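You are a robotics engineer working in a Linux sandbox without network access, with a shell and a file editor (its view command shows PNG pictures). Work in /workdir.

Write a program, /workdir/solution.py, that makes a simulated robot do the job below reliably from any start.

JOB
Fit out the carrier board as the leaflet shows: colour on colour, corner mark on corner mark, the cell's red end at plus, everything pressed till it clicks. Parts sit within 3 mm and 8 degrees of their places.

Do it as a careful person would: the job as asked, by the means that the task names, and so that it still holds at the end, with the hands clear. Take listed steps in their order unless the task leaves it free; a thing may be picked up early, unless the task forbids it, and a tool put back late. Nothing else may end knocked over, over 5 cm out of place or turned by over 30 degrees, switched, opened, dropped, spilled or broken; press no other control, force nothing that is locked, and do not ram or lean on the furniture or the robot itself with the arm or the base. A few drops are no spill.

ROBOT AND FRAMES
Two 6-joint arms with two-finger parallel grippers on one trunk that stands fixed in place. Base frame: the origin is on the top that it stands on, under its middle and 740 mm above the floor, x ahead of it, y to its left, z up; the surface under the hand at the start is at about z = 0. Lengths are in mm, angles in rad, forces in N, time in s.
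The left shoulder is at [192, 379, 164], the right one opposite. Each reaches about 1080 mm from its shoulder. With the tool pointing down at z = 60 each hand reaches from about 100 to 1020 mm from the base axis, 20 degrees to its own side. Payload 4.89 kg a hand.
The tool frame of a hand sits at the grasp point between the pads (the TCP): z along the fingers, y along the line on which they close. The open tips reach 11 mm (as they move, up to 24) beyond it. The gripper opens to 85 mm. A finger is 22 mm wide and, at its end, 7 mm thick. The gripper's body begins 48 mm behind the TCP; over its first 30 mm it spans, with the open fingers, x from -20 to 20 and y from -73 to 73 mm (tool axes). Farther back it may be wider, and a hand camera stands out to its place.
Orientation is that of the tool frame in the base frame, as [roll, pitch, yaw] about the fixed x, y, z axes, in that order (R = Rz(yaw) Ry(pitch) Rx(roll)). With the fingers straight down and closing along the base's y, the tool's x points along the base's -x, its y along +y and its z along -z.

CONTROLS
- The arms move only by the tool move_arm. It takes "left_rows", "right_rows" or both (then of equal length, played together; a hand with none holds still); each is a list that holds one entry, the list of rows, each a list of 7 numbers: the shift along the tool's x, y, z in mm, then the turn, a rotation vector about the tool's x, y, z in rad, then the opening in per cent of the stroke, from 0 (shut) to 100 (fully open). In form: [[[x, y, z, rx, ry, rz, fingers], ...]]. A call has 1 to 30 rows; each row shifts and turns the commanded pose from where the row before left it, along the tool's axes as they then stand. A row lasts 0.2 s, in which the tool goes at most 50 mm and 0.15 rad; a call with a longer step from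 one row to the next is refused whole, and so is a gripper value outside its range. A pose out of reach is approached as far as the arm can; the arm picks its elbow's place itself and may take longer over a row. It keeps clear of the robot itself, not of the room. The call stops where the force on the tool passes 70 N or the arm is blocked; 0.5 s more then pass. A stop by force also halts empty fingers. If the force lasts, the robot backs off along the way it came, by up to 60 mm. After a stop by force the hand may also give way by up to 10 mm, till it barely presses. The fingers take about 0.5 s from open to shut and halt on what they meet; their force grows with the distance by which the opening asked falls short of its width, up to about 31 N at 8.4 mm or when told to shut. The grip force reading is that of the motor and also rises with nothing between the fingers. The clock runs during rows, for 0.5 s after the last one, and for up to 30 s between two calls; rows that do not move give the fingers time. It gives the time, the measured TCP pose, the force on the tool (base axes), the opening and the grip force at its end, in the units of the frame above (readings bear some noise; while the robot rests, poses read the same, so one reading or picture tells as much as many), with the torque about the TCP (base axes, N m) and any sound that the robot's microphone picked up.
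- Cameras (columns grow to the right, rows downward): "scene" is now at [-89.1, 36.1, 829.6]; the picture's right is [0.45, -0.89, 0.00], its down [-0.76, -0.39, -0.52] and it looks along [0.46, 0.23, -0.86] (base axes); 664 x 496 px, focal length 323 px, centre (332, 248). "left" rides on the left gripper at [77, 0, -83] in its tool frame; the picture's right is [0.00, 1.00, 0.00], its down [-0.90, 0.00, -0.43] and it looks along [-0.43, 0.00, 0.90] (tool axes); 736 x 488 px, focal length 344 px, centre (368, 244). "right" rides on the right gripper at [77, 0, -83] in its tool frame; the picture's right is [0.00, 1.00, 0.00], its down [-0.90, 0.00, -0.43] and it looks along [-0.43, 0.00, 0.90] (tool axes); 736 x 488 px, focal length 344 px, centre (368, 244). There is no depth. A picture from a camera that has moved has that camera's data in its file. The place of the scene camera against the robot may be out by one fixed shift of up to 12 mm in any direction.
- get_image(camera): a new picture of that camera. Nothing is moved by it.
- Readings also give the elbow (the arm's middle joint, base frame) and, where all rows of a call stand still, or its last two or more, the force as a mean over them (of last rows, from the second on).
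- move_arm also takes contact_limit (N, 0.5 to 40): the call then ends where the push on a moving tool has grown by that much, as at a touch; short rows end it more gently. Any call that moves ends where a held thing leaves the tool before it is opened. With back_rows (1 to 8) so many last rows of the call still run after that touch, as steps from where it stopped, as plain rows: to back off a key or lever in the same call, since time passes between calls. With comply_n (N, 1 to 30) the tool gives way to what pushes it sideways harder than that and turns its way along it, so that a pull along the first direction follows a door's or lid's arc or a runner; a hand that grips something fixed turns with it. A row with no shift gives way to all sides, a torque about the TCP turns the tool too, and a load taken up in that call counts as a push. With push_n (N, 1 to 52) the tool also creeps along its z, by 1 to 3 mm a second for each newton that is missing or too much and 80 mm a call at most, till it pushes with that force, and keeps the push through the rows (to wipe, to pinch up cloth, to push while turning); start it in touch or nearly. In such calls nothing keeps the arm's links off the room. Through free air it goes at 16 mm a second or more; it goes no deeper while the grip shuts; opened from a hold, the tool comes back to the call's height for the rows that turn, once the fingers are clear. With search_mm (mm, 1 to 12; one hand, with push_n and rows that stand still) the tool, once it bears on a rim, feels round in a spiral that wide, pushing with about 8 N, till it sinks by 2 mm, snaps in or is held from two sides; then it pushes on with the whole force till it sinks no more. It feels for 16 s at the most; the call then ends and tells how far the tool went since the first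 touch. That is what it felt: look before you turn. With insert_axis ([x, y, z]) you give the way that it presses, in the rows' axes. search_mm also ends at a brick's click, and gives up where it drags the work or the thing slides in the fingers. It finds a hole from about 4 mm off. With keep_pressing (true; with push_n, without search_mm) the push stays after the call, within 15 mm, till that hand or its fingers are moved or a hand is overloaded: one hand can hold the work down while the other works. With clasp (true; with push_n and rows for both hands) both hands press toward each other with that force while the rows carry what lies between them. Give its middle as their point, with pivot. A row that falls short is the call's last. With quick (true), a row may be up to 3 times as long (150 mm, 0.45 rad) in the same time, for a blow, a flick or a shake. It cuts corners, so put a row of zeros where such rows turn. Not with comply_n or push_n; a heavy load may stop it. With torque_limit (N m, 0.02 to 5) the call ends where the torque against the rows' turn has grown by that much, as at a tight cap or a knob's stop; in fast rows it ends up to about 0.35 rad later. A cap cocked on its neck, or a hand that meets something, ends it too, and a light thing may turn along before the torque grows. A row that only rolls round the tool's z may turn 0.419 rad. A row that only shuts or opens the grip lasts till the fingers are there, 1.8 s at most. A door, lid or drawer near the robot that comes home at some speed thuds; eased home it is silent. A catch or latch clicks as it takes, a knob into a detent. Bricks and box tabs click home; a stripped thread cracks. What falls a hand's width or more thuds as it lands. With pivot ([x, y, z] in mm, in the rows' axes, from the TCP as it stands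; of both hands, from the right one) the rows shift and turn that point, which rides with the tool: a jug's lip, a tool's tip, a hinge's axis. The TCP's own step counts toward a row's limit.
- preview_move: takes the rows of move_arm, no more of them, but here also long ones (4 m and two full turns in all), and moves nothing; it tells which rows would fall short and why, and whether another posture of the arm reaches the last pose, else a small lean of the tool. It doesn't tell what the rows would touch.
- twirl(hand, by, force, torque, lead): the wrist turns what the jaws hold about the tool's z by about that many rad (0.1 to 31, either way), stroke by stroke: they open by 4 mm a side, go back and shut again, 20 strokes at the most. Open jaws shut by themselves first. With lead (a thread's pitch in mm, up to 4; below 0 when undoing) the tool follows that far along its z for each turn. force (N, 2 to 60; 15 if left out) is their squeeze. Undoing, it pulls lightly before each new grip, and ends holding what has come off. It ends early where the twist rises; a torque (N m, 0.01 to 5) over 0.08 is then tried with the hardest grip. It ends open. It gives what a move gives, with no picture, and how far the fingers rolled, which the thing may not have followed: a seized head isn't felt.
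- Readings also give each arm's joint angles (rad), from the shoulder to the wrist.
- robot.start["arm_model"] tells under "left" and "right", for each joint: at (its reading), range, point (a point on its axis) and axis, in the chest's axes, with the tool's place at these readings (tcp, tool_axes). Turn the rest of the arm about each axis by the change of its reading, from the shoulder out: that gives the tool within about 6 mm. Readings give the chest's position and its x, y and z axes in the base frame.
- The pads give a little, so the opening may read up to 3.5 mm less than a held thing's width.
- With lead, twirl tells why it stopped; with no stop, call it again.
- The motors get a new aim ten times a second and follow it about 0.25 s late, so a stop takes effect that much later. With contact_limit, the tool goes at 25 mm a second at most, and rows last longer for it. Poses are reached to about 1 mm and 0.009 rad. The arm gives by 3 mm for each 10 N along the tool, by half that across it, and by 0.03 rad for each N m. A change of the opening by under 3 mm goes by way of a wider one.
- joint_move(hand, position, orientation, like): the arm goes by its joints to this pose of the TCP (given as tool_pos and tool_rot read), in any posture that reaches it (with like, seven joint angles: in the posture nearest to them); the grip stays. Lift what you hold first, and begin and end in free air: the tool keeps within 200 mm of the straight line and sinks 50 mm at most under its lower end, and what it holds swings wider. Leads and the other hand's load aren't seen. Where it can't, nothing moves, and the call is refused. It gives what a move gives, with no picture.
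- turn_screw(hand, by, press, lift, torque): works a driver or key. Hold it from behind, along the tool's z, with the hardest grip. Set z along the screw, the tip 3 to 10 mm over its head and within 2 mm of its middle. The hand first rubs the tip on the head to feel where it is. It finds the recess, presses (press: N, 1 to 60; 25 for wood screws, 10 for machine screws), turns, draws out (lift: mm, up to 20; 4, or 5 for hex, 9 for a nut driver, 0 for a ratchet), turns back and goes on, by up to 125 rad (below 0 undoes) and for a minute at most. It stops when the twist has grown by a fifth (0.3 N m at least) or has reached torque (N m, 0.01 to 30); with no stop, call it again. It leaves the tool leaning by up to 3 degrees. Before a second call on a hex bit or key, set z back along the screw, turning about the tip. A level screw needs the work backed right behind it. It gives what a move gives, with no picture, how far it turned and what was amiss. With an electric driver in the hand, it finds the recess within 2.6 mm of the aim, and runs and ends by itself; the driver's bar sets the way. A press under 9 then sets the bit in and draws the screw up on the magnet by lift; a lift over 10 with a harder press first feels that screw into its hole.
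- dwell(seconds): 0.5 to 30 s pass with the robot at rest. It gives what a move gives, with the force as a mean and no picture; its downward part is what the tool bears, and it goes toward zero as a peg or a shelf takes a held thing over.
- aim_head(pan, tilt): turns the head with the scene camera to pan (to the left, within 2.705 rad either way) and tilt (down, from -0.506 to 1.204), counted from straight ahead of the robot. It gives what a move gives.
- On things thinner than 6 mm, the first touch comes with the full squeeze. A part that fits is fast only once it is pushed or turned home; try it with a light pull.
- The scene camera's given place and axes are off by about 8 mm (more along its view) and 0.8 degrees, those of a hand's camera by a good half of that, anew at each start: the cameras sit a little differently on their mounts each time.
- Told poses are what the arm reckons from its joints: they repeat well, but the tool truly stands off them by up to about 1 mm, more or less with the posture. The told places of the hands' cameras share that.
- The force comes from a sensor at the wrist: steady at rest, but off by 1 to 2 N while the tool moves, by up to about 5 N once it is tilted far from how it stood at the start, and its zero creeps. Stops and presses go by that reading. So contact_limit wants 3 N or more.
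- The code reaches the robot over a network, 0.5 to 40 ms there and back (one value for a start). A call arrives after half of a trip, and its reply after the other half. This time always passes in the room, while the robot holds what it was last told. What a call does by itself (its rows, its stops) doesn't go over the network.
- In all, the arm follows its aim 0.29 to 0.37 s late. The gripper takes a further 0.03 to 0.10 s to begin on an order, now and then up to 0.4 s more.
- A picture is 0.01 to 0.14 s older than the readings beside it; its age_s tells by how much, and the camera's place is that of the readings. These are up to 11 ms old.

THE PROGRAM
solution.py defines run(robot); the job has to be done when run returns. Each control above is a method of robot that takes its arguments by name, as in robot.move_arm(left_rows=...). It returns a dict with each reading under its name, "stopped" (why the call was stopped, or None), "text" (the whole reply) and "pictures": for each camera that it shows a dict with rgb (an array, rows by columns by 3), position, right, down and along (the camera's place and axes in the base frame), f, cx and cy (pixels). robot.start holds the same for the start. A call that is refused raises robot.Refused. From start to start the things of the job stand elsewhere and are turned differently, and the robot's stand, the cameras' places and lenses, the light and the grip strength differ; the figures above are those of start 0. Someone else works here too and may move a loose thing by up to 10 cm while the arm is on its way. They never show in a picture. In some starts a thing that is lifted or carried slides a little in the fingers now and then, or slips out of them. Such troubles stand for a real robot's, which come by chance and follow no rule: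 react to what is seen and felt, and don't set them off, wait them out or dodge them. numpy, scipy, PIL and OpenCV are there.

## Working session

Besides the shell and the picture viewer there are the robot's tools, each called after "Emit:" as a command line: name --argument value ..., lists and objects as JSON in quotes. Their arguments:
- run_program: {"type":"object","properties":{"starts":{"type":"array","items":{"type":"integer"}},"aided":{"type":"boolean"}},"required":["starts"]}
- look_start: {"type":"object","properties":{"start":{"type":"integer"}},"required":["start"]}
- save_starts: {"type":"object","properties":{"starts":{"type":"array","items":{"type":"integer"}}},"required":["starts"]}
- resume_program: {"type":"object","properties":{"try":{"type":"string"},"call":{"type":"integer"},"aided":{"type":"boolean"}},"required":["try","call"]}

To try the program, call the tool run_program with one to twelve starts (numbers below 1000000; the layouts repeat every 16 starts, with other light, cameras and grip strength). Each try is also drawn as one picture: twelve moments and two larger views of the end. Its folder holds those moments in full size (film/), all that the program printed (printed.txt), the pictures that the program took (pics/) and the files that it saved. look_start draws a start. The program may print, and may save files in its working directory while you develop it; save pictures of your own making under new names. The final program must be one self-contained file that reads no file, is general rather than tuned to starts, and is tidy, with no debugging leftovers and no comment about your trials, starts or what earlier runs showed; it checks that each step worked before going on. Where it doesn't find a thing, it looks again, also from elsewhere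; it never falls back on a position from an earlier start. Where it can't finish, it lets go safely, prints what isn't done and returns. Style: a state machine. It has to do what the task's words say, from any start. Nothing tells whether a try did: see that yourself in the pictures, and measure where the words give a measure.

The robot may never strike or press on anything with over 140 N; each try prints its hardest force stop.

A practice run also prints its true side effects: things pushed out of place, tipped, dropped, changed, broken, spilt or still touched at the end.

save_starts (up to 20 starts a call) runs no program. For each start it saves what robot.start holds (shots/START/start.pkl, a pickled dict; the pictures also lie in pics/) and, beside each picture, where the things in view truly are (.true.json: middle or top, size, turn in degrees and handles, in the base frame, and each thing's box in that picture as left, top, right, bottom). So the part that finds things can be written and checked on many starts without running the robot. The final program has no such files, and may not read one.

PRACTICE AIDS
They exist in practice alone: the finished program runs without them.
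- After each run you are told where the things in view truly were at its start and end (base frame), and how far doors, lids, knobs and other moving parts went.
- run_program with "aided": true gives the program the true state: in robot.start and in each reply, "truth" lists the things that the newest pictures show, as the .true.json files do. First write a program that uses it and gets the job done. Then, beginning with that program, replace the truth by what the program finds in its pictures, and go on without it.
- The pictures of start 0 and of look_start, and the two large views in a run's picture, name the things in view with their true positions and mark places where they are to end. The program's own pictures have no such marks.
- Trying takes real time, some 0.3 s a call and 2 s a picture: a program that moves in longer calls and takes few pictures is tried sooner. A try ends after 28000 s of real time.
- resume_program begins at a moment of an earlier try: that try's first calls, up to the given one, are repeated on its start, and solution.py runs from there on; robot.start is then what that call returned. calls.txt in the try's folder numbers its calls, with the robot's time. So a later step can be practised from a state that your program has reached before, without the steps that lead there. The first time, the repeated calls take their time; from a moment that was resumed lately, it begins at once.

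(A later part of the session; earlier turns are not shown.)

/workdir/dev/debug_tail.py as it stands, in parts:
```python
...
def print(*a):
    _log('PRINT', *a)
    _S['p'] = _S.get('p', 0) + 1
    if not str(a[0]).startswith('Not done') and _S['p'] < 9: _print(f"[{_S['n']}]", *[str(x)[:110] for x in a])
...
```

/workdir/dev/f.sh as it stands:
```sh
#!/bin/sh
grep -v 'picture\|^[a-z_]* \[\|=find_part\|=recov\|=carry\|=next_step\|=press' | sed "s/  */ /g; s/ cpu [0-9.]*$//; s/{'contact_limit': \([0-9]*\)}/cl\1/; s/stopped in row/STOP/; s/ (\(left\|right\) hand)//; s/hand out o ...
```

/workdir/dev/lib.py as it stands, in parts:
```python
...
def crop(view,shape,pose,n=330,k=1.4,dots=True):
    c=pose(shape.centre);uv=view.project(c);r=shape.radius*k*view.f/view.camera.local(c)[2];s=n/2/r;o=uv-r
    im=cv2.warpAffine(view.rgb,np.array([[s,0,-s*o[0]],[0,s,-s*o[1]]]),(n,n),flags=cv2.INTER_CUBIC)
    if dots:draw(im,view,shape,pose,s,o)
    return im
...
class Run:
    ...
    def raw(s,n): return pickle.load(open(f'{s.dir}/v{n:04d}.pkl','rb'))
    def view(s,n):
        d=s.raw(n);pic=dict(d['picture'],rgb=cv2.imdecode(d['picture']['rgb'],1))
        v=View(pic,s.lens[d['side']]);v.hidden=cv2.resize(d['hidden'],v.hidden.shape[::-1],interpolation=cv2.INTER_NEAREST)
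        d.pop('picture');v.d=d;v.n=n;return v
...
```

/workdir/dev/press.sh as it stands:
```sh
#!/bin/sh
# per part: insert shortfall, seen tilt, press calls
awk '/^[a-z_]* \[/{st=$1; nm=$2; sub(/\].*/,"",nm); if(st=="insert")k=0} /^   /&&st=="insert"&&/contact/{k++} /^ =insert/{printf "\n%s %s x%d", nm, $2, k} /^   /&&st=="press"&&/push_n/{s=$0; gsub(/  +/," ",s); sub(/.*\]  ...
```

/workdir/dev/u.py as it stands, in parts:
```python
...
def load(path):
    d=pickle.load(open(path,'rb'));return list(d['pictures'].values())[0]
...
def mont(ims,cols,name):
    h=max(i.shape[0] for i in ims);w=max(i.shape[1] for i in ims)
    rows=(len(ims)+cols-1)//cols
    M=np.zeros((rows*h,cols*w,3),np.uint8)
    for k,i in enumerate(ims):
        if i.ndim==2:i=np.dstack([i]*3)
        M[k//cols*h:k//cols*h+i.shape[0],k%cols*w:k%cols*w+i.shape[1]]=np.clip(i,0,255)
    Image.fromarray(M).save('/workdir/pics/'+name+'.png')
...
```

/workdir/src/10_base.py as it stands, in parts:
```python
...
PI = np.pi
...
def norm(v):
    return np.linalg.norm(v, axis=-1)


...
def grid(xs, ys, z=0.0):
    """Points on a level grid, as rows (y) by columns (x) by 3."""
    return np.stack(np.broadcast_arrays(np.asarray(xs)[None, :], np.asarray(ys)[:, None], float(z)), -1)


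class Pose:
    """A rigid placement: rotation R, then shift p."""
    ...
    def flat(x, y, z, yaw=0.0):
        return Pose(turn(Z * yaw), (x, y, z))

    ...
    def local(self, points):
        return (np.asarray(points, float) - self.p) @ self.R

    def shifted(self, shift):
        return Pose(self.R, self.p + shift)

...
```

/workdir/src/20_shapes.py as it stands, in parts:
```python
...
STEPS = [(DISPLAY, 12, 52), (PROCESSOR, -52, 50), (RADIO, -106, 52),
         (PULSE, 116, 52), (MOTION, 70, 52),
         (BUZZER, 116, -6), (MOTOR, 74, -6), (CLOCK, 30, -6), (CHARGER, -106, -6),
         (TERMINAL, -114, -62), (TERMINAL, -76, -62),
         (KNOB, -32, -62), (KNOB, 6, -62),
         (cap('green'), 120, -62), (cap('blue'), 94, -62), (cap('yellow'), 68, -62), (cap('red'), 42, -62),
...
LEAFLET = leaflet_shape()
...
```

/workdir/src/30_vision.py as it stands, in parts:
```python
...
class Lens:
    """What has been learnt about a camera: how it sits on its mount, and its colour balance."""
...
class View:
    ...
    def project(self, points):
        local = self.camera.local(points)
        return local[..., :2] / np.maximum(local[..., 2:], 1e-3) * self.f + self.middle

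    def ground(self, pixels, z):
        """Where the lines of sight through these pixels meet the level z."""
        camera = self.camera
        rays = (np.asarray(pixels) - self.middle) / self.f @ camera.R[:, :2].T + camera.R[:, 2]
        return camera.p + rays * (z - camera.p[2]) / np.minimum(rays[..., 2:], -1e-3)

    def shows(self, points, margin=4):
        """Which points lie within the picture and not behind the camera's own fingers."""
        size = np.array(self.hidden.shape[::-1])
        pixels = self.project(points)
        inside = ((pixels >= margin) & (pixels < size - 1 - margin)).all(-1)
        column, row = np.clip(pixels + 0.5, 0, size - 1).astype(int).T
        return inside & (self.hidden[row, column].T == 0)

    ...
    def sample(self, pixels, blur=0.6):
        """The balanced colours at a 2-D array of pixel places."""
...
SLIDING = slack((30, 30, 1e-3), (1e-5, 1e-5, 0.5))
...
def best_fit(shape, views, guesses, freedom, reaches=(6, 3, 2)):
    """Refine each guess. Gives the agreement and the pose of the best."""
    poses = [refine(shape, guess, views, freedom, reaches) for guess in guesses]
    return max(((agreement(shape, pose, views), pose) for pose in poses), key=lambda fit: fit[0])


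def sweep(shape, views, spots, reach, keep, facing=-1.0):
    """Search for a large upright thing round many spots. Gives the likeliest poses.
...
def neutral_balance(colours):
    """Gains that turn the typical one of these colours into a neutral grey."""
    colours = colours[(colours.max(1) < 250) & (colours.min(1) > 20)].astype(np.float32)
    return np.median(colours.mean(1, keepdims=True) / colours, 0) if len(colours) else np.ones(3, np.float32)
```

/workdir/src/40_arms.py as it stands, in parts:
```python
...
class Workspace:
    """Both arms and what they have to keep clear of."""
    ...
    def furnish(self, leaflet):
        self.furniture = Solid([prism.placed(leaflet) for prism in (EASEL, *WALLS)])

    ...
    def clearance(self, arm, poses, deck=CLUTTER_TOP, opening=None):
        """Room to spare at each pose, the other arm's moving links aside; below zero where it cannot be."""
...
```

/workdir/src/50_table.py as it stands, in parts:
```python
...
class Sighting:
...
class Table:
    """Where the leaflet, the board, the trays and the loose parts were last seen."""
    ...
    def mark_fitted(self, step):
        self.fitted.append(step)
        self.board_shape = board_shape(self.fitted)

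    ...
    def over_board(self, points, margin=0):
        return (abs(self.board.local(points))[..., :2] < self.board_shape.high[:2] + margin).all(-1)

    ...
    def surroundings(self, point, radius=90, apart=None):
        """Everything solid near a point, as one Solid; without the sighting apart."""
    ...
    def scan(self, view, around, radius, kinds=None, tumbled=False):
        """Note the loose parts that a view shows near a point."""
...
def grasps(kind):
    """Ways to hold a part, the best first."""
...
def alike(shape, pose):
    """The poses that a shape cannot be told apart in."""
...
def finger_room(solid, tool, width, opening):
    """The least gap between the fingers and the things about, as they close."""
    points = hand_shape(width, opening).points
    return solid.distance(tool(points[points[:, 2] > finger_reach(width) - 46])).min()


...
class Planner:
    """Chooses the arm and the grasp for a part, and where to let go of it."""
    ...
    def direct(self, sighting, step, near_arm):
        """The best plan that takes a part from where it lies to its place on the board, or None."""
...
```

```bash
cd /workdir && awk '/^next_step \[charger/{c++} /^next_step \[terminal/{c++} c==1' runs/022_start35/log.txt | grep '^ =\(inspect\|pick\|choose\|align\|insert\|check\)\|PRINT' | dev/f.sh 150 | head -14;  awk '/^next_step \[charger/{c++} /^next_step \[terminal/{c++} c==1' runs/022_start35/log.txt | grep -m3 picture; for s in 23 26 42; do dev/press.sh 022_start$s | grep cell; done
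```

```text
 =inspect terminal block:0.65<[519.6 281.6 -0.3] y-83.0 t0.0> ERR [-0.4 0.6 -0.3] yaw -180.0 tt 0
 =choose_grasp left ROUND cost 1.6 w21.0 open 29.0 lean 0 [ 7.5 0. -4. ] <[436.4 269.8 4.5] y90.0 t0.0>
 =pick score=0.81 <[519.6 281.8 -0.3] y97.1 t0.0> ERR [-0.4 0.8 -0.3] yaw 0.1 tt 0
 =inspect terminal block:0.77<[437.2 270.3 4.1] y-89.6 t0.0> ERR [-0.8 0.3 0.1] yaw 179.4 tt 0
 =choose_grasp right ROUND cost 0.0 w21.0 open 29.0 lean 0 [ 0. 0. -4.] <[416.4 189.8 4.5] y-90.0 t0.0>
 =pick score=0.83 <[438.3 270. 4.1] y-89.6 t0.0> ERR [0.3 0. 0.1] yaw 179.4 tt 0
 =inspect terminal block:0.77<[415.2 191.4 3.7] y-89.8 t0.0> ERR [-0.8 0.4 -0.3] yaw -179.8 tt 0
 =choose_grasp left ROUND cost 0.0 w13.0 open 21.0 lean 0 [ 0. 0. -4.] <[336.4 209.8 4.5] y-90.0 t0.0>
 =pick score=0.89 <[415.4 191.2 3.7] y-90.0 t0.0> ERR [-0.6 0.2 -0.3] yaw -180.0 tt 0
 =inspect terminal block:0.77<[337.4 209.1 4. ] y-90.5 t0.0> ERR [-0.6 0.1 -0. ] yaw 179.5 tt 0
 =choose_grasp left ROUND cost 0.0 w21.0 open 29.0 lean 0 [ 0. 0. -4.] <[416.4 209.8 4.5] y-90.0 t0.0>
 =pick score=0.80 <[337. 209.1 4. ] y-90.4 t0.0> ERR [-1. 0.1 -0. ] yaw 179.6 tt 0
 =inspect terminal block:0.76<[416.7 209.9 3.8] y-90.3 t0.0> ERR [-0.3 0.9 -0.2] yaw 179.7 tt 0
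 =choose_grasp left ROUND cost 0.0 w13.0 open 21.0 lean 0 [ 0. 0. -4.] <[336.4 209.8 4.5] y-90.0 t0.0>
   377 picture left
   380 picture left
   384 picture left
[cell short=1.04 x1 | 0.89 z28.6 t0.7(t 2) | F [-1.7 -2.4 24.3] snap | 0.98 z22.4 t0.4(ruth?)
[cell short=0.97 x1 | 0.85 z28.6 t2.0(t 2) | F [-2.6 -0.3 23.4] snap | 0.99 z22. t0.7(ruth?)
[cell short=1.53 x1 | 0.84 z28.6 t0.9(t 1) | F [-4.9 -0.6 25.5] snap | 0.96 z22.4 t0.4(ruth?)
```

```bash
cd /workdir && grep -A30 '=map_table' runs/022_start35/log.txt | sed 's/  */ /g' | tail -16 | cut -c1-90; for d in runs/02[12]*; do grep -A30 '=map_table' $d/log.txt | sed -n '17,22p' | sed 's/<.*//; s/  */ /g' | tr -d '\n'; echo; done
```

```text
 motion sensor:0.60<[ 99. 816.8 -0.2] y151.1 t0.2> 
 clock:0.53<[486.1 945. 0.1] y89.2 t1.8> 
 blue cap:0.48<[400.1 330.6 4.1] y-6.2 t0.9> 
 blue cap:0.47<[384.6 318. 4. ] y-8.5 t1.0> 
 red cap:0.46<[463.3 873.9 4. ] y-3.4 t0.1> 
 green cap:0.36<[532.7 283.6 0. ] y0.0 t0.4> 
 knob:0.36<[ 329.2 1039.8 -0.2] y-16.4 t1.7> 
 knob:0.35<[322.3 887.4 3.9] y-3.4 t0.9> 
 knob:0.34<[229.5 802.5 4. ] y-3.7 t0.5> 
 green cap:0.34<[500. 223.5 4. ] y-1.7 t0.9> 
 knob:0.33<[572.9 322.3 -0. ] y-0.9 t0.4> 
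 blue cap:0.32<[390.6 324.8 4. ] y-1.5 t0.1> 
 yellow cap:0.32<[484. 942.7 -0. ] y-2.8 t0.1> 
 knob:0.32<[269.8 739.9 4. ] y1.4 t1.3> 
 terminal block:0.32<[498.3 227.7 4. ] y-115.6 t2.7> 
 yellow cap:0.31<[495. 951.7 0. ] y0.4 t0.3> cpu 33.0
 charger:0.42 green cap:0.40 yellow cap:0.39 terminal block:0.38 motor:0.35 knob:0.34
 blue cap:0.54 green cap:0.48 red cap:0.47 clock:0.44 terminal block:0.43 yellow cap:0.40
 terminal block:0.56 terminal block:0.55 clock:0.50 blue cap:0.48 green cap:0.47 green cap:0.43
 pulse sensor:0.61 clock:0.58 green cap:0.53 green cap:0.46 yellow cap:0.43 terminal block:0.41
 motor:0.53 pulse sensor:0.51 knob:0.51 terminal block:0.47 green cap:0.44 green cap:0.43
 blue cap:0.45 blue cap:0.45 clock:0.41 knob:0.41 red cap:0.36 green cap:0.36
 terminal block:0.51 knob:0.36 green cap:0.34 red cap:0.34 buzzer:0.34 green cap:0.33
 pulse sensor:0.55 terminal block:0.52 green cap:0.50 yellow cap:0.50 knob:0.50 clock:0.49
 red cap:0.45 yellow cap:0.40 blue cap:0.39 knob:0.38 red cap:0.37 green cap:0.36
 motor:0.50 terminal block:0.49 motor:0.48 red cap:0.43 green cap:0.35 buzzer:0.34
 motor:0.55 terminal block:0.50 knob:0.49 clock:0.43 blue cap:0.38 green cap:0.38
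 knob:0.52 processor:0.46 terminal block:0.42 buzzer:0.40 red cap:0.37 knob:0.35
 motion sensor:0.63 terminal block:0.63 motor:0.62 green cap:0.43 green cap:0.41 red cap:0.39
 red cap:0.48 clock:0.47 yellow cap:0.41 buzzer:0.40 blue cap:0.40 blue cap:0.38
 green cap:0.56 motor:0.54 clock:0.53 terminal block:0.38 buzzer:0.37 knob:0.36
 knob:0.61 clock:0.60 blue cap:0.49 green cap:0.47 yellow cap:0.40 knob:0.37
 blue cap:0.44 green cap:0.42 yellow cap:0.40 green cap:0.40 knob:0.36 buzzer:0.35
 motion sensor:0.67 red cap:0.65 terminal block:0.64 motor:0.63 blue cap:0.45 knob:0.38
 clock:0.53 blue cap:0.48 blue cap:0.47 red cap:0.46 green cap:0.36 knob:0.36
 pulse sensor:0.57 clock:0.51 buzzer:0.49 green cap:0.48 blue cap:0.45 green cap:0.38
```

```bash
cd /workdir/dev && cat > termplan.py <<'EOF'
from lib import *
import types
r=Run('022_start35')
start=pickle.load(open('/workdir/shots/35/start.pkl','rb'))
ws=Workspace(types.SimpleNamespace(start=start)); ws.furnish(r.leaflet)
T=Table(); T.leaflet,T.board,T.trays=r.leaflet,r.board,r.trays
step=STEPS[9]; site=r.board((*step[1:],0))
for n in r.ids:
    if r.raw(n)['state']=='find_board':
        T.scan(r.view(n),site,120)
print('near site',[(s.kind.name,round(s.score,2),r.board.local(s.centre).round(0)) for s in T.sightings if norm(s.centre-site)<90])
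for s in STEPS[:9]: T.mark_fitted(s)
P=Planner(ws,T)
s=Sighting(step[0],Pose.flat(415,191,4,-PI/2),1)
for sights in (list(T.sightings),[]):
    T.sightings=sights+[s]
    p=P.direct(s,step,ws.arms[0]); print(len(sights),p and (p.arm.side,p.cost))
print(r.leaflet.p,np.degrees(r.leaflet.yaw),[(t.p.round(0),round(np.degrees(t.yaw))) for t in r.trays])
EOF
python termplan.py; grep '=map_table\|=find_leaflet' ../runs/022_start35/log.txt ../runs/022_start19/log.txt ../runs/021_start3/log.txt | sed 's/  */ /g' | cut -c9-200
```

```text
near site [('knob', 0.2, array([-134.,  -92.,  -10.]))]
8 ('left', np.float64(0.14539594294063488))
0 ('left', np.float64(0.14539594294063488))
[ 6.56217967e+02  5.29943378e+02 -5.46397298e-01] -89.97069262161557 [(array([370., 830.,  -1.]), -90), (array([371., 230.,  -1.]), -90)]
022_start35/log.txt: =find_leaflet score=0.35 pose=<[657.2 533.5 -0.5] y-91.1 t0.0> cpu 2.4
022_start35/log.txt: =map_table <[656.2 529.9 -0.5] y-90.0 t0.0> <[370. 830.2 -0.5] y-90.1 t0.0> <[370.8 230. -0.5] y-90.1 t0.0> 
022_start19/log.txt: =find_leaflet score=0.48 pose=<[652.5 536.9 -0.5] y-89.4 t0.0> cpu 2.3
022_start19/log.txt: =map_table <[653.6 530.5 -0.5] y-89.9 t0.0> <[369.9 829.5 -0.5] y90.0 t0.0> <[369.5 230.1 -0.5] y-90.1 t0.0> 
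021_start3/log.txt: =find_leaflet score=0.44 pose=<[636.7 531.2 -0.5] y-90.8 t0.0> cpu 2.1
021_start3/log.txt: =map_table <[657.5 529.7 -0.5] y-90.2 t0.0> <[370.9 830.8 -0.5] y-89.9 t0.0> <[371.2 229.4 -0.5] y-90.1 t0.0> 
```

```bash
cd /workdir && awk '/^next_step \[charger/{exit} {print}' runs/022_start35/log.txt | grep '^ =\(inspect\|pick\|check_seat\|find_board\|slipped\)\|PRINT' | sed 's/  */ /g; s/ ERR.*//; s/ truth.*//' | cut -c1-95 | awk '{printf "%s\n", $0}' | head -60
```

```text
 =find_board score=0.63 pose=<[309.5 530.3 20.5] y-143.9 t0.2> cpu 5.2
 =inspect display:0.76<[389.9 815.1 3.9] y150.1 t0.0>
 =pick score=0.87 <[389.8 815.5 3.9] y150.0 t0.0>
 =check_seat score=0.85 <[336.8 480.5 24.9] y-143.7 t14.4>
 =check_seat score=1.04 <[336.9 480.5 17. ] y-143.8 t0.6>
 =inspect processor:0.66<[274.2 739.5 3.6] y102.0 t0.0>
 =pick score=0.70 <[273.9 739.5 3.6] y102.1 t0.0>
 =check_seat score=0.63 <[387. 520.1 24.8] y-143.8 t18.9>
 =check_seat score=0.72 <[387.1 520.1 21. ] y-143.5 t1.8>
 =check_seat score=0.79 <[387.1 520.1 17.8] y-143.7 t0.6>
 =inspect radio:0.70<[231.8 798.3 3.4] y-10.9 t17.0>
 =pick score=0.84 <[232.1 798. 3.4] y-11.2 t17.0>
 =check_seat score=0.65 <[431.4 551.1 24.8] y-144.8 t25.9>
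 =check_seat score=0.97 <[432.1 550.3 18.3] y-143.2 t1.4>
 =inspect pulse sensor:0.72<[461.2 872.2 3.8] y83.4 t0.0>
 =pick score=0.85 <[460.9 872.3 3.8] y83.7 t0.0>
 =check_seat score=0.92 <[252.5 420. 24.4] y-143.9 t26.4>
 =check_seat score=1.02 <[253.7 418.3 17.9] y-144.1 t0.3>
 =inspect motion sensor:0.77<[ 98.7 816.7 -0.4] y151.3 t0.0>
 =pick score=0.83 <[ 98.5 816.6 -0.4] y151.5 t0.0>
 =check_seat score=0.87 <[290. 446.3 23.3] y-143.9 t22.0>
 =check_seat score=0.99 <[289.9 446.1 17.6] y-144.0 t0.8>
 =inspect buzzer:0.71<[324.8 883.4 3.7] y30.2 t0.0>
 =pick score=0.70 <[325.1 883.3 3.6] y30.3 t0.0>
 =check_seat score=0.73 <[218.5 466.6 25.1] y-144.2 t12.7>
 =check_seat score=1.02 <[219. 466. 19.4] y-143.8 t10.8>
 =check_seat score=1.11 <[220.1 464.4 17.5] y-143.5 t7.3>
 =check_seat score=1.05 <[219.6 465.4 18.1] y-143.9 t3.6>
 =check_seat score=1.09 <[220. 465.1 17.2] y-143.7 t2.1>
 =inspect motor:0.69<[ 408.2 1008.3 -0.5] y-78.9 t0.0>
 =pick score=0.89 <[ 408.2 1008.2 -0.5] y-79.2 t0.0>
 =check_seat score=0.77 <[252.5 490.4 24.8] y-143.9 t21.8>
 =check_seat score=1.01 <[252.8 490.2 18.5] y-143.6 t1.2>
 =inspect clock:0.69<[483.6 944.6 3.4] y89.4 t0.0>
 =pick score=0.83 <[483.5 944.1 3.4] y89.3 t0.0>
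 =check_seat score=0.67 <[288.5 516.6 26.6] y-142.7 t24.0>
 =check_seat score=0.94 <[288.4 516.5 18.3] y-144.2 t1.3>
 =inspect charger:0.79<[ 333.2 1036.6 -0.6] y-37.4 t0.0>
 =pick score=0.86 <[ 333.1 1036.3 -0.5] y-37.2 t0.0>
 =check_seat score=0.85 <[397.5 597.4 24.7] y-143.9 t10.9>
 =check_seat score=0.97 <[397.8 596.9 17.9] y-143.7 t0.4>
```

```bash
cd /workdir && grep -A15 '=map_table' runs/022_start35/log.txt | sed 's/  */ /g; s/ y.*//' | tail -15 | tr -d '\n'; echo; grep '=inspect terminal\|=choose_grasp.*w\(21\|13\)' runs/022_start35/log.txt | sed 's/  */ /g; s/<.*> ERR.*near//' | cut -c1-110 | head -8; grep '=choose_grasp.*w\(21\|13\)' runs/022_start19/log.txt runs/021_start3/log.txt | sed 's/  */ /g' | cut -c9-140
```

```text
 knob:0.85<[124.3 171.7 -0.1] knob:0.83<[346.2 144.8 3.8] green cap:0.78<[243.3 77.9 -0. ] charger:0.77<[ 332.9 1036.7 -0.3] blue cap:0.75<[490.3 161.4 3.9] cell:0.71<[392.8 324.5 4. ] buzzer:0.71<[326. 883.5 3.8] display:0.69<[389.9 815.7 3.4] red cap:0.67<[534.3 402.2 -0.1] radio:0.67<[230.2 797.8 -0.6] pulse sensor:0.65<[460.5 872.2 4. ] motor:0.64<[ 408.2 1008.4 -0.3] processor:0.64<[274.1 739. 3.9] motion sensor:0.60<[ 99. 816.8 -0.2]
 =inspect terminal block:0.65 ['charger:0.27', 'knob:0.33', 'green cap:0.29', 'green cap:0.38', 'knob:0.22', '
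 =choose_grasp left ROUND cost 1.6 w21.0 open 29.0 lean 0 [ 7.5 0. -4. ] <[436.4 269.8 4.5] y90.0 t0.0> cpu 3.
 =inspect terminal block:0.77 ['blue cap:0.47', 'blue cap:0.48', 'blue cap:0.32', 'knob:0.24', 'green cap:0.38
 =choose_grasp right ROUND cost 0.0 w21.0 open 29.0 lean 0 [ 0. 0. -4.] <[416.4 189.8 4.5] y-90.0 t0.0> cpu 5.
 =inspect terminal block:0.77 ['knob:0.23'] cpu 2.4
 =choose_grasp left ROUND cost 0.0 w13.0 open 21.0 lean 0 [ 0. 0. -4.] <[336.4 209.8 4.5] y-90.0 t0.0> cpu 4.7
 =inspect terminal block:0.77 ['knob:0.85', 'yellow cap:0.76'] cpu 1.4
 =choose_grasp left ROUND cost 0.0 w21.0 open 29.0 lean 0 [ 0. 0. -4.] <[416.4 209.8 4.5] y-90.0 t0.0> cpu 3.4
_start19/log.txt: =choose_grasp left direct cost 2.0 w21.0 open 29.0 lean 0 [ 7.5 0. -4. ] <[-114. -62. 0.6] y0.0 t0.0> cpu 0.5
_start19/log.txt: =choose_grasp left direct cost 0.4 w13.0 open 21.0 lean 0 [ 0. 0. -4.] <[-76. -62. 0.6] y180.0 t0.0> cpu 0.1
_start3/log.txt: =choose_grasp left direct cost 1.8 w21.0 open 29.0 lean 0 [ 7.5 0. -4. ] <[-114. -62. 0.6] y-0.0 t0.0> cpu 0.5
_start3/log.txt: =choose_grasp left direct cost 0.2 w13.0 open 21.0 lean 0 [ 0. 0. -4.] <[-76. -62. 0.6] y180.0 t0.0> cpu 0.1
```

```bash
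cd /workdir/dev && cat > termplan.py <<'EOF'
from lib import *
r=Run('022_start35')
T=Table(); T.leaflet,T.trays=r.leaflet,r.trays
for s in STEPS[:9]: T.mark_fitted(s)
ims=[]
for n in r.ids:
    d=r.raw(n)
    if d['state']=='find_part' and d['step']==9:
        v=r.view(n); T.board=Pose(*d['board'])
        T.scan(v,v.ground(np.array([368,244-.28*344]),8),400)
        on=[s for s in T.sightings if T.over_board(s.centre,15) and s.score>.25]
        print(n,[(s.kind.name,round(s.score,2),T.board.local(s.centre).round(0)) for s in on])
        ims+=[crop(v,s.kind.shape,s.pose,300,3) for s in on]
mont(ims,4,'a')
EOF
python termplan.py
```

```text
377 []
380 [('knob', 0.3, array([143., 102.,  -6.]))]
384 [('knob', 0.3, array([143., 102.,  -6.]))]
387 [('knob', 0.3, array([143., 102.,  -6.]))]
390 [('knob', 0.3, array([143., 102.,  -6.]))]
393 [('knob', 0.3, array([143., 102.,  -6.]))]
396 [('knob', 0.3, array([143., 102.,  -6.]))]
```

```bash
cd /workdir/dev && cat > termplan.py <<'EOF'
from lib import *
import types
r=Run('022_start35')
start=pickle.load(open('/workdir/shots/35/start.pkl','rb'))
ws=Workspace(types.SimpleNamespace(start=start)); ws.furnish(r.leaflet)
T=Table(); T.leaflet,T.trays=r.leaflet,r.trays
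for s in STEPS[:9]: T.mark_fitted(s)
n=[n for n in r.ids if r.raw(n)['state']=='inspect' and r.raw(n)['step']==9][0]
T.board=Pose(*r.raw(n)['board']); print(T.board.p,np.degrees(T.board.yaw),r.board.p,np.degrees(r.board.yaw))
P=Planner(ws,T); step=STEPS[9]
s=Sighting(step[0],Pose.flat(415,191,4,-PI/2),1); T.sightings=[s]
p=P.direct(s,step,ws.arms[0]); print(p and (p.arm.side,p.cost))
site=T.board@Pose.flat(*step[1:],1.5); there=T.surroundings(site.p,apart=s)
for g in grasps(step[0])[:4]:
  for part in alike(step[0].shape,site):
    tool=part@g.hand
    print(g.width,[ws.clearance(a,[tool,tool.shifted(Z*50)],-9,g.width+7).round(0) for a in ws.arms],round(finger_room(there,tool,g.width,g.width+7),1))
# all sightings made in close views of earlier steps
T2=Table(); T2.leaflet,T2.trays,T2.board=r.leaflet,r.trays,r.board
for n in r.ids:
    d=r.raw(n)
    if d['state']=='find_board':
        v=r.view(n); T2.scan(v,v.ground(np.array([368,244-.28*344]),8),420)
print([(s.kind.name,round(s.score,2),T.board.local(s.centre).round(0)) for s in T2.sightings if T.over_board(s.centre,15)])
EOF
python termplan.py; grep -c 'picture' ../runs/022_start35/log.txt; awk '/^next_step \[charger/{c++} /^inspect \[terminal/{c++} c==1' ../runs/022_start35/log.txt | grep -v '^   [0-9]* [lr] ' | tr '\n' ' ' | sed 's/  */ /g; s/find_part \[terminal block\]//g' | cut -c1-900
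```

```text
[315.89865802 529.44604511  18.        ] -143.77009781811782 [316.70817994 528.95989142  18.        ] -143.86512903865253
('left', np.float64(0.14516470405026594))
13.0 [array([88., 88.]), array([-inf, -inf])] 3.5
13.0 [array([107., 107.]), array([-inf, -inf])] 3.5
21.0 [array([107., 107.]), array([-inf, -inf])] 3.5
21.0 [array([105., 105.]), array([-inf, -inf])] 3.5
13.0 [array([107., 107.]), array([-inf, -inf])] 3.5
13.0 [array([88., 88.]), array([-inf, -inf])] 3.5
21.0 [array([105., 105.]), array([-inf, -inf])] 3.5
21.0 [array([107., 107.]), array([-inf, -inf])] 3.5
[('knob', 0.21, array([129., -94., -10.])), ('buzzer', 0.26, array([139.,  91.,   9.])), ('charger', 0.27, array([134.,  90.,   7.])), ('knob', 0.2, array([-134.,  -91.,  -10.])), ('knob', 0.23, array([ 80., 106.,   8.])), ('green cap', 0.24, array([57., 89.,  5.]))]
149
next_step [charger] t=685.9 =next_step cpu 0.0  t=685.9 377 picture left =find_part cpu 2.8  t=689.6 380 picture left =find_part cpu 2.9  t=697.4 384 picture left =find_part cpu 2.8  t=710.6 387 picture right =find_part cpu 2.2  t=718.5 390 picture left =find_part cpu 2.6  t=726.2 393 picture left =find_part cpu 2.4  t=732.7 396 picture right =find_part cpu 2.5  t=738.3 =find_part cpu 0.0 
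```

```bash
cd /workdir && grep -h '=find_leaflet' runs/019*/log.txt runs/02[12]*/log.txt | sed 's/.*score=\([0-9.]*\).*/\1/' | sort | tr '\n' ' '; echo; grep -h '=find_board ' runs/019*/log.txt runs/02[12]*/log.txt | sed 's/.*score=\([0-9.]*\).*/\1/' | sort | tr '\n' ' '; echo; for s in 19 35; do awk '/^insert \[buzzer/,/^next_step/' runs/022_start$s/log.txt | grep 'push_n\|=check' | dev/f.sh 110; done; grep -B3 -A3 'PRINT pick' runs/022_start26/log.txt | grep 'PREVIEW\|=' | dev/f.sh 170; grep '=choose_grasp' runs/022_start26/log.txt | tail -6 | dev/f.sh 130
```

```text
0.35 0.36 0.37 0.37 0.38 0.38 0.40 0.41 0.41 0.42 0.43 0.43 0.44 0.44 0.44 0.44 0.44 0.45 0.45 0.45 0.45 0.45 0.46 0.48 0.48 0.49 
0.48 0.53 0.54 0.54 0.54 0.55 0.55 0.56 0.57 0.58 0.60 0.60 0.62 0.62 0.63 0.63 0.63 0.63 0.63 0.64 0.64 0.64 0.66 0.66 0.69 0.70 
 =check_seat score=0.62 <[219.4 464.7 24.5] y-143.6 t33.3> ERR [ 0.4 -0. 0.8] yaw 0.4 tt 37
 242 r n6 [219. 465.3 57.3] F [-0.6 -1.2 27.2] w15.9/14.6 g3 {'push_n': 28.0}
 =check_seat score=0.95 <[219.8 463.6 18. ] y-143.7 t15.4> ERR [ 0.2 -0.5 -1.1] yaw 1.3 tt 15
 251 r n6 [219.3 465.1 53.9] F [-0.8 -1.9 31.4] w15.7/14.6 g2 {'push_n': 33.0} heard: snap
 =check_seat score=1.07 <[218.8 465.1 17.7] y-144.2 t0.8> ERR [-0.3 0.1 -0.5] yaw 0.8 tt 1
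 =check_seat score=0.73 <[218.5 466.6 25.1] y-144.2 t12.7> ERR [0.1 0.1 0.4] yaw -0.2 tt 12
 250 r n6 [220.5 464.7 55.7] F [ 1.4 -5.4 24.7] w15.8/14.6 g2 {'push_n': 28.0} heard: snap
 =check_seat score=1.02 <[219. 466. 19.4] y-143.8 t10.8> ERR [ 1. 0.5 -0.1] yaw 0.2 tt 12
 258 r n6 [215.5 471.6 54. ] F [-2.7 -1.5 31.4] w13.2/14.6 g4 {'push_n': 33.0}
 =check_seat score=1.11 <[220.1 464.4 17.5] y-143.5 t7.3> ERR [ 1.3 -0.7 -1.5] yaw -0.5 tt 7
 267 r n6 [220.3 464.8 53.4] F [-0.3 -2.2 35.4] w13.9/14.6 g2 {'push_n': 38.0}
 =check_seat score=1.05 <[219.6 465.4 18.1] y-143.9 t3.6> ERR [ 0.7 -0.2 -0.5] yaw 0.1 tt 3
 276 r n6 [215.9 471.3 53.9] F [-1.8 -1.4 41.8] w15.5/14.6 g5 {'push_n': 43.0}
 =check_seat score=1.09 <[220. 465.1 17.2] y-143.7 t2.1> ERR [ 0.7 0.1 -1.2] yaw 0.3 tt 2
 539 PREVIEW (row 25: the arm would meet the robot's body; short by 7.0 mm and 0.017 rad; no clear posture reache
 540 PREVIEW (row 25: the arm would meet the robot's body; short by 8.0 mm and 0.0 rad; no clear posture reaches 
 =pick
 558 PREVIEW (row 27: the arm would meet the robot's body; short by 6.0 mm and 0.0 rad; no clear posture reaches 
 559 PREVIEW (row 28: the arm would meet the robot's body; short by 11.0 mm and 0.0 rad; no clear posture reaches
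 =pick
 =choose_grasp right ROUND cost 7.2 w14.0 open 22.0 lean -40 [ 7.5 0. -2.5] <[ 372.5 -312.3 4.5] y60.0 t0.0>
 =choose_grasp right ROUND cost 8.3 w14.0 open 22.0 lean 40 [-7.5 0. -0.5] <[ 372.5 -312.3 4.5] y-120.0 t0.0>
 =choose_grasp right ROUND cost 10.9 w14.0 open 18.4 lean 40 [-7.5 0. -0.5] <[ 372.5 -312.3 4.5] y180.0 t0.0>
 =choose_grasp right direct cost 0.0 w14.0 open 22.0 lean 0 [ 0. 0. -4.5] <[ 68. -62. 4.4] y150.0 t0.0>
 =choose_grasp right direct cost 5.3 w14.0 open 22.0 lean 12 [ 7.5 0. -0.5] <[ 42. -62. 4.4] y0.0 t0.0>
 =choose_grasp right direct cost 0.5 w14.0 open 22.0 lean 0 [ 0. 0. -4.] <[-38. -6. 4.3] y-0.0 t0.0>
```

Emit:
save_starts --starts '[48,49,50,51,52,53,54,55,56,57,58,59,60,61,62,63,67,83,99,115]'

```text
shots/48: start.pkl, pics/000_scene.true.json, pics/000_right.true.json, pics/000_left.true.json
shots/49: start.pkl, pics/000_scene.true.json, pics/000_right.true.json, pics/000_left.true.json
shots/50: start.pkl, pics/000_scene.true.json, pics/000_right.true.json, pics/000_left.true.json
shots/51: start.pkl, pics/000_scene.true.json, pics/000_right.true.json, pics/000_left.true.json
shots/52: start.pkl, pics/000_scene.true.json, pics/000_right.true.json, pics/000_left.true.json
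shots/53: start.pkl, pics/000_scene.true.json, pics/000_right.true.json, pics/000_left.true.json
shots/54: start.pkl, pics/000_scene.true.json, pics/000_right.true.json, pics/000_left.true.json
shots/55: start.pkl, pics/000_scene.true.json, pics/000_right.true.json, pics/000_left.true.json
shots/56: start.pkl, pics/000_scene.true.json, pics/000_right.true.json, pics/000_left.true.json
shots/57: start.pkl, pics/000_scene.true.json, pics/000_right.true.json, pics/000_left.true.json
shots/58: start.pkl, pics/000_scene.true.json, pics/000_right.true.json, pics/000_left.true.json
shots/59: start.pkl, pics/000_scene.true.json, pics/000_right.true.json, pics/000_left.true.json
shots/60: start.pkl, pics/000_scene.true.json, pics/000_right.true.json, pics/000_left.true.json
shots/61: start.pkl, pics/000_scene.true.json, pics/000_right.true.json, pics/000_left.true.json
shots/62: start.pkl, pics/000_scene.true.json, pics/000_right.true.json, pics/000_left.true.json
shots/63: start.pkl, pics/000_scene.true.json, pics/000_right.true.json, pics/000_left.true.json
shots/67: start.pkl, pics/000_scene.true.json, pics/000_right.true.json, pics/000_left.true.json
shots/83: start.pkl, pics/000_scene.true.json, pics/000_right.true.json, pics/000_left.true.json
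shots/99: start.pkl, pics/000_scene.true.json, pics/000_right.true.json, pics/000_left.true.json
shots/115: start.pkl, pics/000_scene.true.json, pics/000_right.true.json, pics/000_left.true.json
```

```bash
cd /workdir/dev && cat > leafeval.py <<'EOF'
from lib import *
import types,json
out=[]
for n in sorted(int(d) for d in os.listdir('/workdir/shots') if d.isdigit()):
    if not os.path.exists(f'/workdir/shots/{n}/start.pkl'): continue
    start=pickle.load(open(f'/workdir/shots/{n}/start.pkl','rb'))
    ws=Workspace(types.SimpleNamespace(start=start))
    view = ws.view(start['pictures']['scene'], Lens())
    ground = grid(np.arange(80, 400, 10), np.arange(-600, 600, 10))
    view.lens.balance = neutral_balance(view.sample(view.project(ground))[view.shows(ground)])
    spots = grid(np.arange(0, 1250, 140), np.arange(-1190, 1200, 140)).reshape(-1, 3)
    in_frame = (abs(view.project(spots) - view.middle) < view.middle).all(1)
    spots = spots[in_frame & (abs(norm(spots) - 800) < 500)]
    fits=sorted([best_fit(LEAFLET,[view],[g],SLIDING,(6,4,2)) for g in sweep(LEAFLET, [view], spots, 80, 8, 0.2)],key=lambda f:-f[0])
    score,pose=fits[0]
    second=max([s for s,p in fits if norm(p.p-pose.p)>50],default=0)
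    t=[]
    for f in glob.glob(f'/workdir/shots/{n}/pics/*.true.json'):
        j=json.load(open(f)); j=j if isinstance(j,list) else next(v for v in j.values() if isinstance(v,list))
        t+=[x for x in j if 'leaflet' in x['name']]
    e=norm(pose.p[:2]-t[0]['centre'][:2]) if t else -1
    out.append(f'{n}:{score:.2f}/{second:.2f} e{e:.0f}')
print('  '.join(out))
EOF
python leafeval.py
```

```text
0:0.38/0.12 e-1  1:0.44/0.13 e-1  2:0.44/0.15 e-1  3:0.44/0.10 e-1  4:0.43/0.17 e-1  5:0.43/0.12 e6  6:0.45/0.14 e-1  7:0.41/0.08 e5  8:0.37/0.09 e-1  9:0.37/0.14 e-1  10:0.45/0.12 e17  11:0.44/0.13 e9  12:0.48/0.13 e4  13:0.38/0.07 e-1  14:0.44/0.13 e-1  15:0.42/0.13 e18  16:0.41/0.14 e-1  17:0.45/0.14 e13  18:0.44/0.10 e7  19:0.48/0.14 e-1  20:0.36/0.12 e-1  21:0.49/0.25 e-1  22:0.47/0.16 e-1  23:0.46/0.08 e3  24:0.38/0.15 e-1  25:0.43/0.14 e18  26:0.40/0.12 e23  27:0.47/0.14 e10  28:0.43/0.12 e14  29:0.47/0.13 e2  30:0.36/0.11 e10  31:0.37/0.11 e-1  32:0.39/0.09 e-1  35:0.35/0.11 e-1  48:0.38/0.13 e-1  49:0.34/0.13 e-1  50:0.44/0.12 e5  51:0.47/0.09 e-1  52:0.44/0.17 e13  53:0.46/0.14 e20  54:0.41/0.19 e33  55:0.44/0.10 e9  56:0.41/0.18 e28  57:0.47/0.15 e8  58:0.43/0.14 e-1  59:0.42/0.14 e-1  60:0.45/0.14 e9  61:0.38/0.09 e-1  62:0.40/0.13 e12  63:0.41/0.11 e-1  67:0.46/0.13 e-1  83:0.53/0.12 e-1  99:0.50/0.11 e-1  115:0.47/0.12 e-1
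```

```bash
cd /workdir && for r in 021_start11 022_start23 022_start42; do awk '/^PRINT The .* slipped/{c=1} /^next_step/{c=0} c' runs/$r/log.txt | grep '^ =\(inspect\|pick\|choose\|insert\)\|PRINT' | dev/f.sh 125; done; awk '/^PRINT pick/{c=1} /^next_step/{c=0} c' runs/022_start21/log.txt | grep '^ =\(inspect\)\|PRINT' | dev/f.sh 125; awk '/^PRINT pick/{c=1} /^next_step/{c=0} c' runs/022_start42/log.txt | grep '^ =\(inspect\)\|PRINT' | dev/f.sh 125
```

```text
PRINT The terminal block slipped out of the fingers.
 =inspect terminal block:0.11<[291.8 18.2 6.6] y-110.6 t46.8> ERR [56.1 71.6 -0.2] yaw 45.4 tt 0
 =inspect terminal block:0.67<[ 438.6 -336.7 3.4] y-80.7 t0.0> ERR [-0.4 -0.7 -0.6] yaw -1.7 tt 0
 =choose_grasp right direct cost 0.2 w13.0 open 21.0 lean 0 [ 0. 0. -4.] <[-114. -62. 0.6] y-0.0 t0.0>
 =pick score=0.89 <[ 439.2 -336.1 3.4] y-80.0 t0.0> ERR [ 0.2 -0.1 -0.6] yaw -1.0 tt 0
 =insert short=-0.92
PRINT The display slipped out of the fingers.
 =inspect display:0.79<[300.3 148. 25.9] y-117.5 t24.7> ERR [-0.5 -0.3 1.8] yaw -0.5 tt 25
 =choose_grasp left direct cost 1.3 w42.0 open 50.0 lean 0 [ 0. 0. -5.] <[12. 52. 0.4] y0.0 t0.0>
 =pick score=0.87 <[300.6 148.1 25.9] y-117.2 t24.7> ERR [-0.2 -0.2 1.8] yaw -0.2 tt 25
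 =insert short=1.16
PRINT The knob slipped out of the fingers.
 =inspect knob:0.12<[331.5 151.8 13.8] y0.8 t13.2> ERR [ 30.5 -37.7 14.8] yaw 0.0 tt 88
 =inspect knob:0.68<[ 444.1 -348.3 4.1] y-2.6 t0.0> ERR [ 0.1 -0.3 0.1] yaw 0.0 tt 0
 =choose_grasp right direct cost 0.0 w18.0 open 26.0 lean 0 [ 0. 0. -6.] <[-32. -62. 6.7] y105.0 t0.0>
 =pick score=0.58 <[ 443.6 -348.2 4.1] y-137.6 t0.0> ERR [-0.4 -0.2 0.1] yaw 0.0 tt 0
 =insert short=-1.50
PRINT The processor slipped out of the fingers.
 =inspect processor:0.66<[446.6 10.6 -0.9] y157.2 t0.0> ERR [ 0.6 -0.4 -0.9] yaw 0.2 tt 0
 =choose_grasp left direct cost 0.5 w30.0 open 38.0 lean 0 [ 0. 0. -5.] <[-52. 50. 0.4] y-0.0 t0.0>
 =pick score=0.68 <[446.7 10.1 -0.9] y157.2 t0.0> ERR [ 0.7 -0.9 -0.9] yaw 0.2 tt 0
 =insert short=1.25
PRINT pick: the fingers closed to 8.8 mm on a part of 13 mm
 =inspect terminal block:0.01<[ 445. -325.1 14.4] y100.5 t48.6> ERR [ 35.4 -48.3 2.9] yaw -146.5 tt 90
 =inspect terminal block:0.62<[ 423.7 -287. 10.5] y66.7 t90.1> ERR [ 0.5 -0. 0. ] yaw 179.7 tt 90
 =inspect terminal block:0.68<[ 221.9 -120.7 -0.4] y90.0 t5.3> ERR [ 0.9 -1.6 -0.8] yaw -180.0 tt 0
PRINT pick: the fingers closed to 16.5 mm on a part of 22 mm
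 =inspect motion sensor:0.68<[244.1 328.5 3.7] y-95.9 t0.0> ERR [ 0.1 -0.5 -0.3] yaw -0.9 tt 0
```

```bash
cd /workdir && grep -B14 -m1 'PRINT pick' runs/022_start42/log.txt | dev/f.sh 150; grep -B9 -m1 'PRINT pick' runs/022_start21/log.txt | dev/f.sh 150
```

```text
 =inspect motion sensor:0.67<[243.4 329.3 3.8] y-95.8 t0.0> ERR [-0.6 0.3 -0.2] yaw -0.8 tt 0
 =choose_grasp left ROUND cost 7.8 w22.0 open 30.0 lean 65 [-13. 0. -3.2] <[368.8 284.4 4.5] y-90.0 t0.0>
 210 r n28 [ 297.8 -663.9 220.9] F [-0.1 0.2 -0.1] w50.1/50.0 g0 
 212 l n30 [154.1 608.5 188. ] F [-1.4 -2. -0.8] w29.7/30.0 g0 
 213 l n25 [256.1 328.3 79.6] F [-2. -2.3 -0.8] w29.7/30.0 g0 
 215 l n3 [257. 328.4 56.1] F [-2.2 -2.5 -0.1] w29.7/30.0 g0 
 216 l n9 [259.2 326.7 33.6] F [-2.4 -2.4 -0.4] w29.7/30.0 g0 cl5
 217 l n3 [259.4 326.7 33.7] F [-2.2 -2.2 0.1] w16.5/17.0 g0 
 218 l n3 [258.3 326.8 33.9] F [-2.3 -2.4 -0.7] w29.7/30.0 g0 
 =pick score=0.85 <[244.4 329.1 3.8] y-95.7 t0.0> ERR [ 0.4 0.1 -0.2] yaw -0.7 tt 0
PRINT pick: the fingers closed to 16.5 mm on a part of 22 mm
 =choose_grasp right direct cost 0.1 w13.0 open 21.0 lean 0 [ 0. 0. -4.] <[-76. -62. 0.6] y180.0 t0.0>
 399 r n4 [ 461.7 -317. 82.8] F [-0.9 0.5 -0.2] w21.1/21.0 g0 
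 401 r n3 [ 460.7 -316.9 61.1] F [-0.6 0.6 0. ] w21.1/21.0 g0 
 402 r n10 [ 461.5 -317.2 38.3] F [-0.7 0.5 0. ] w21.1/21.0 g0 cl5
 403 r n3 [ 461.6 -317.2 38.2] F [-0.4 0.5 -0.1] w8.8/8.0 g0 
 404 r n3 [ 461.5 -317.2 38.2] F [-0.3 0.7 0. ] w20.9/21.0 g0 
 =pick score=0.88 <[ 461.2 -317.1 3.6] y78.9 t0.0> ERR [ 0.2 -0.1 -0.4] yaw 179.9 tt 0
PRINT pick: the fingers closed to 8.8 mm on a part of 13 mm
```

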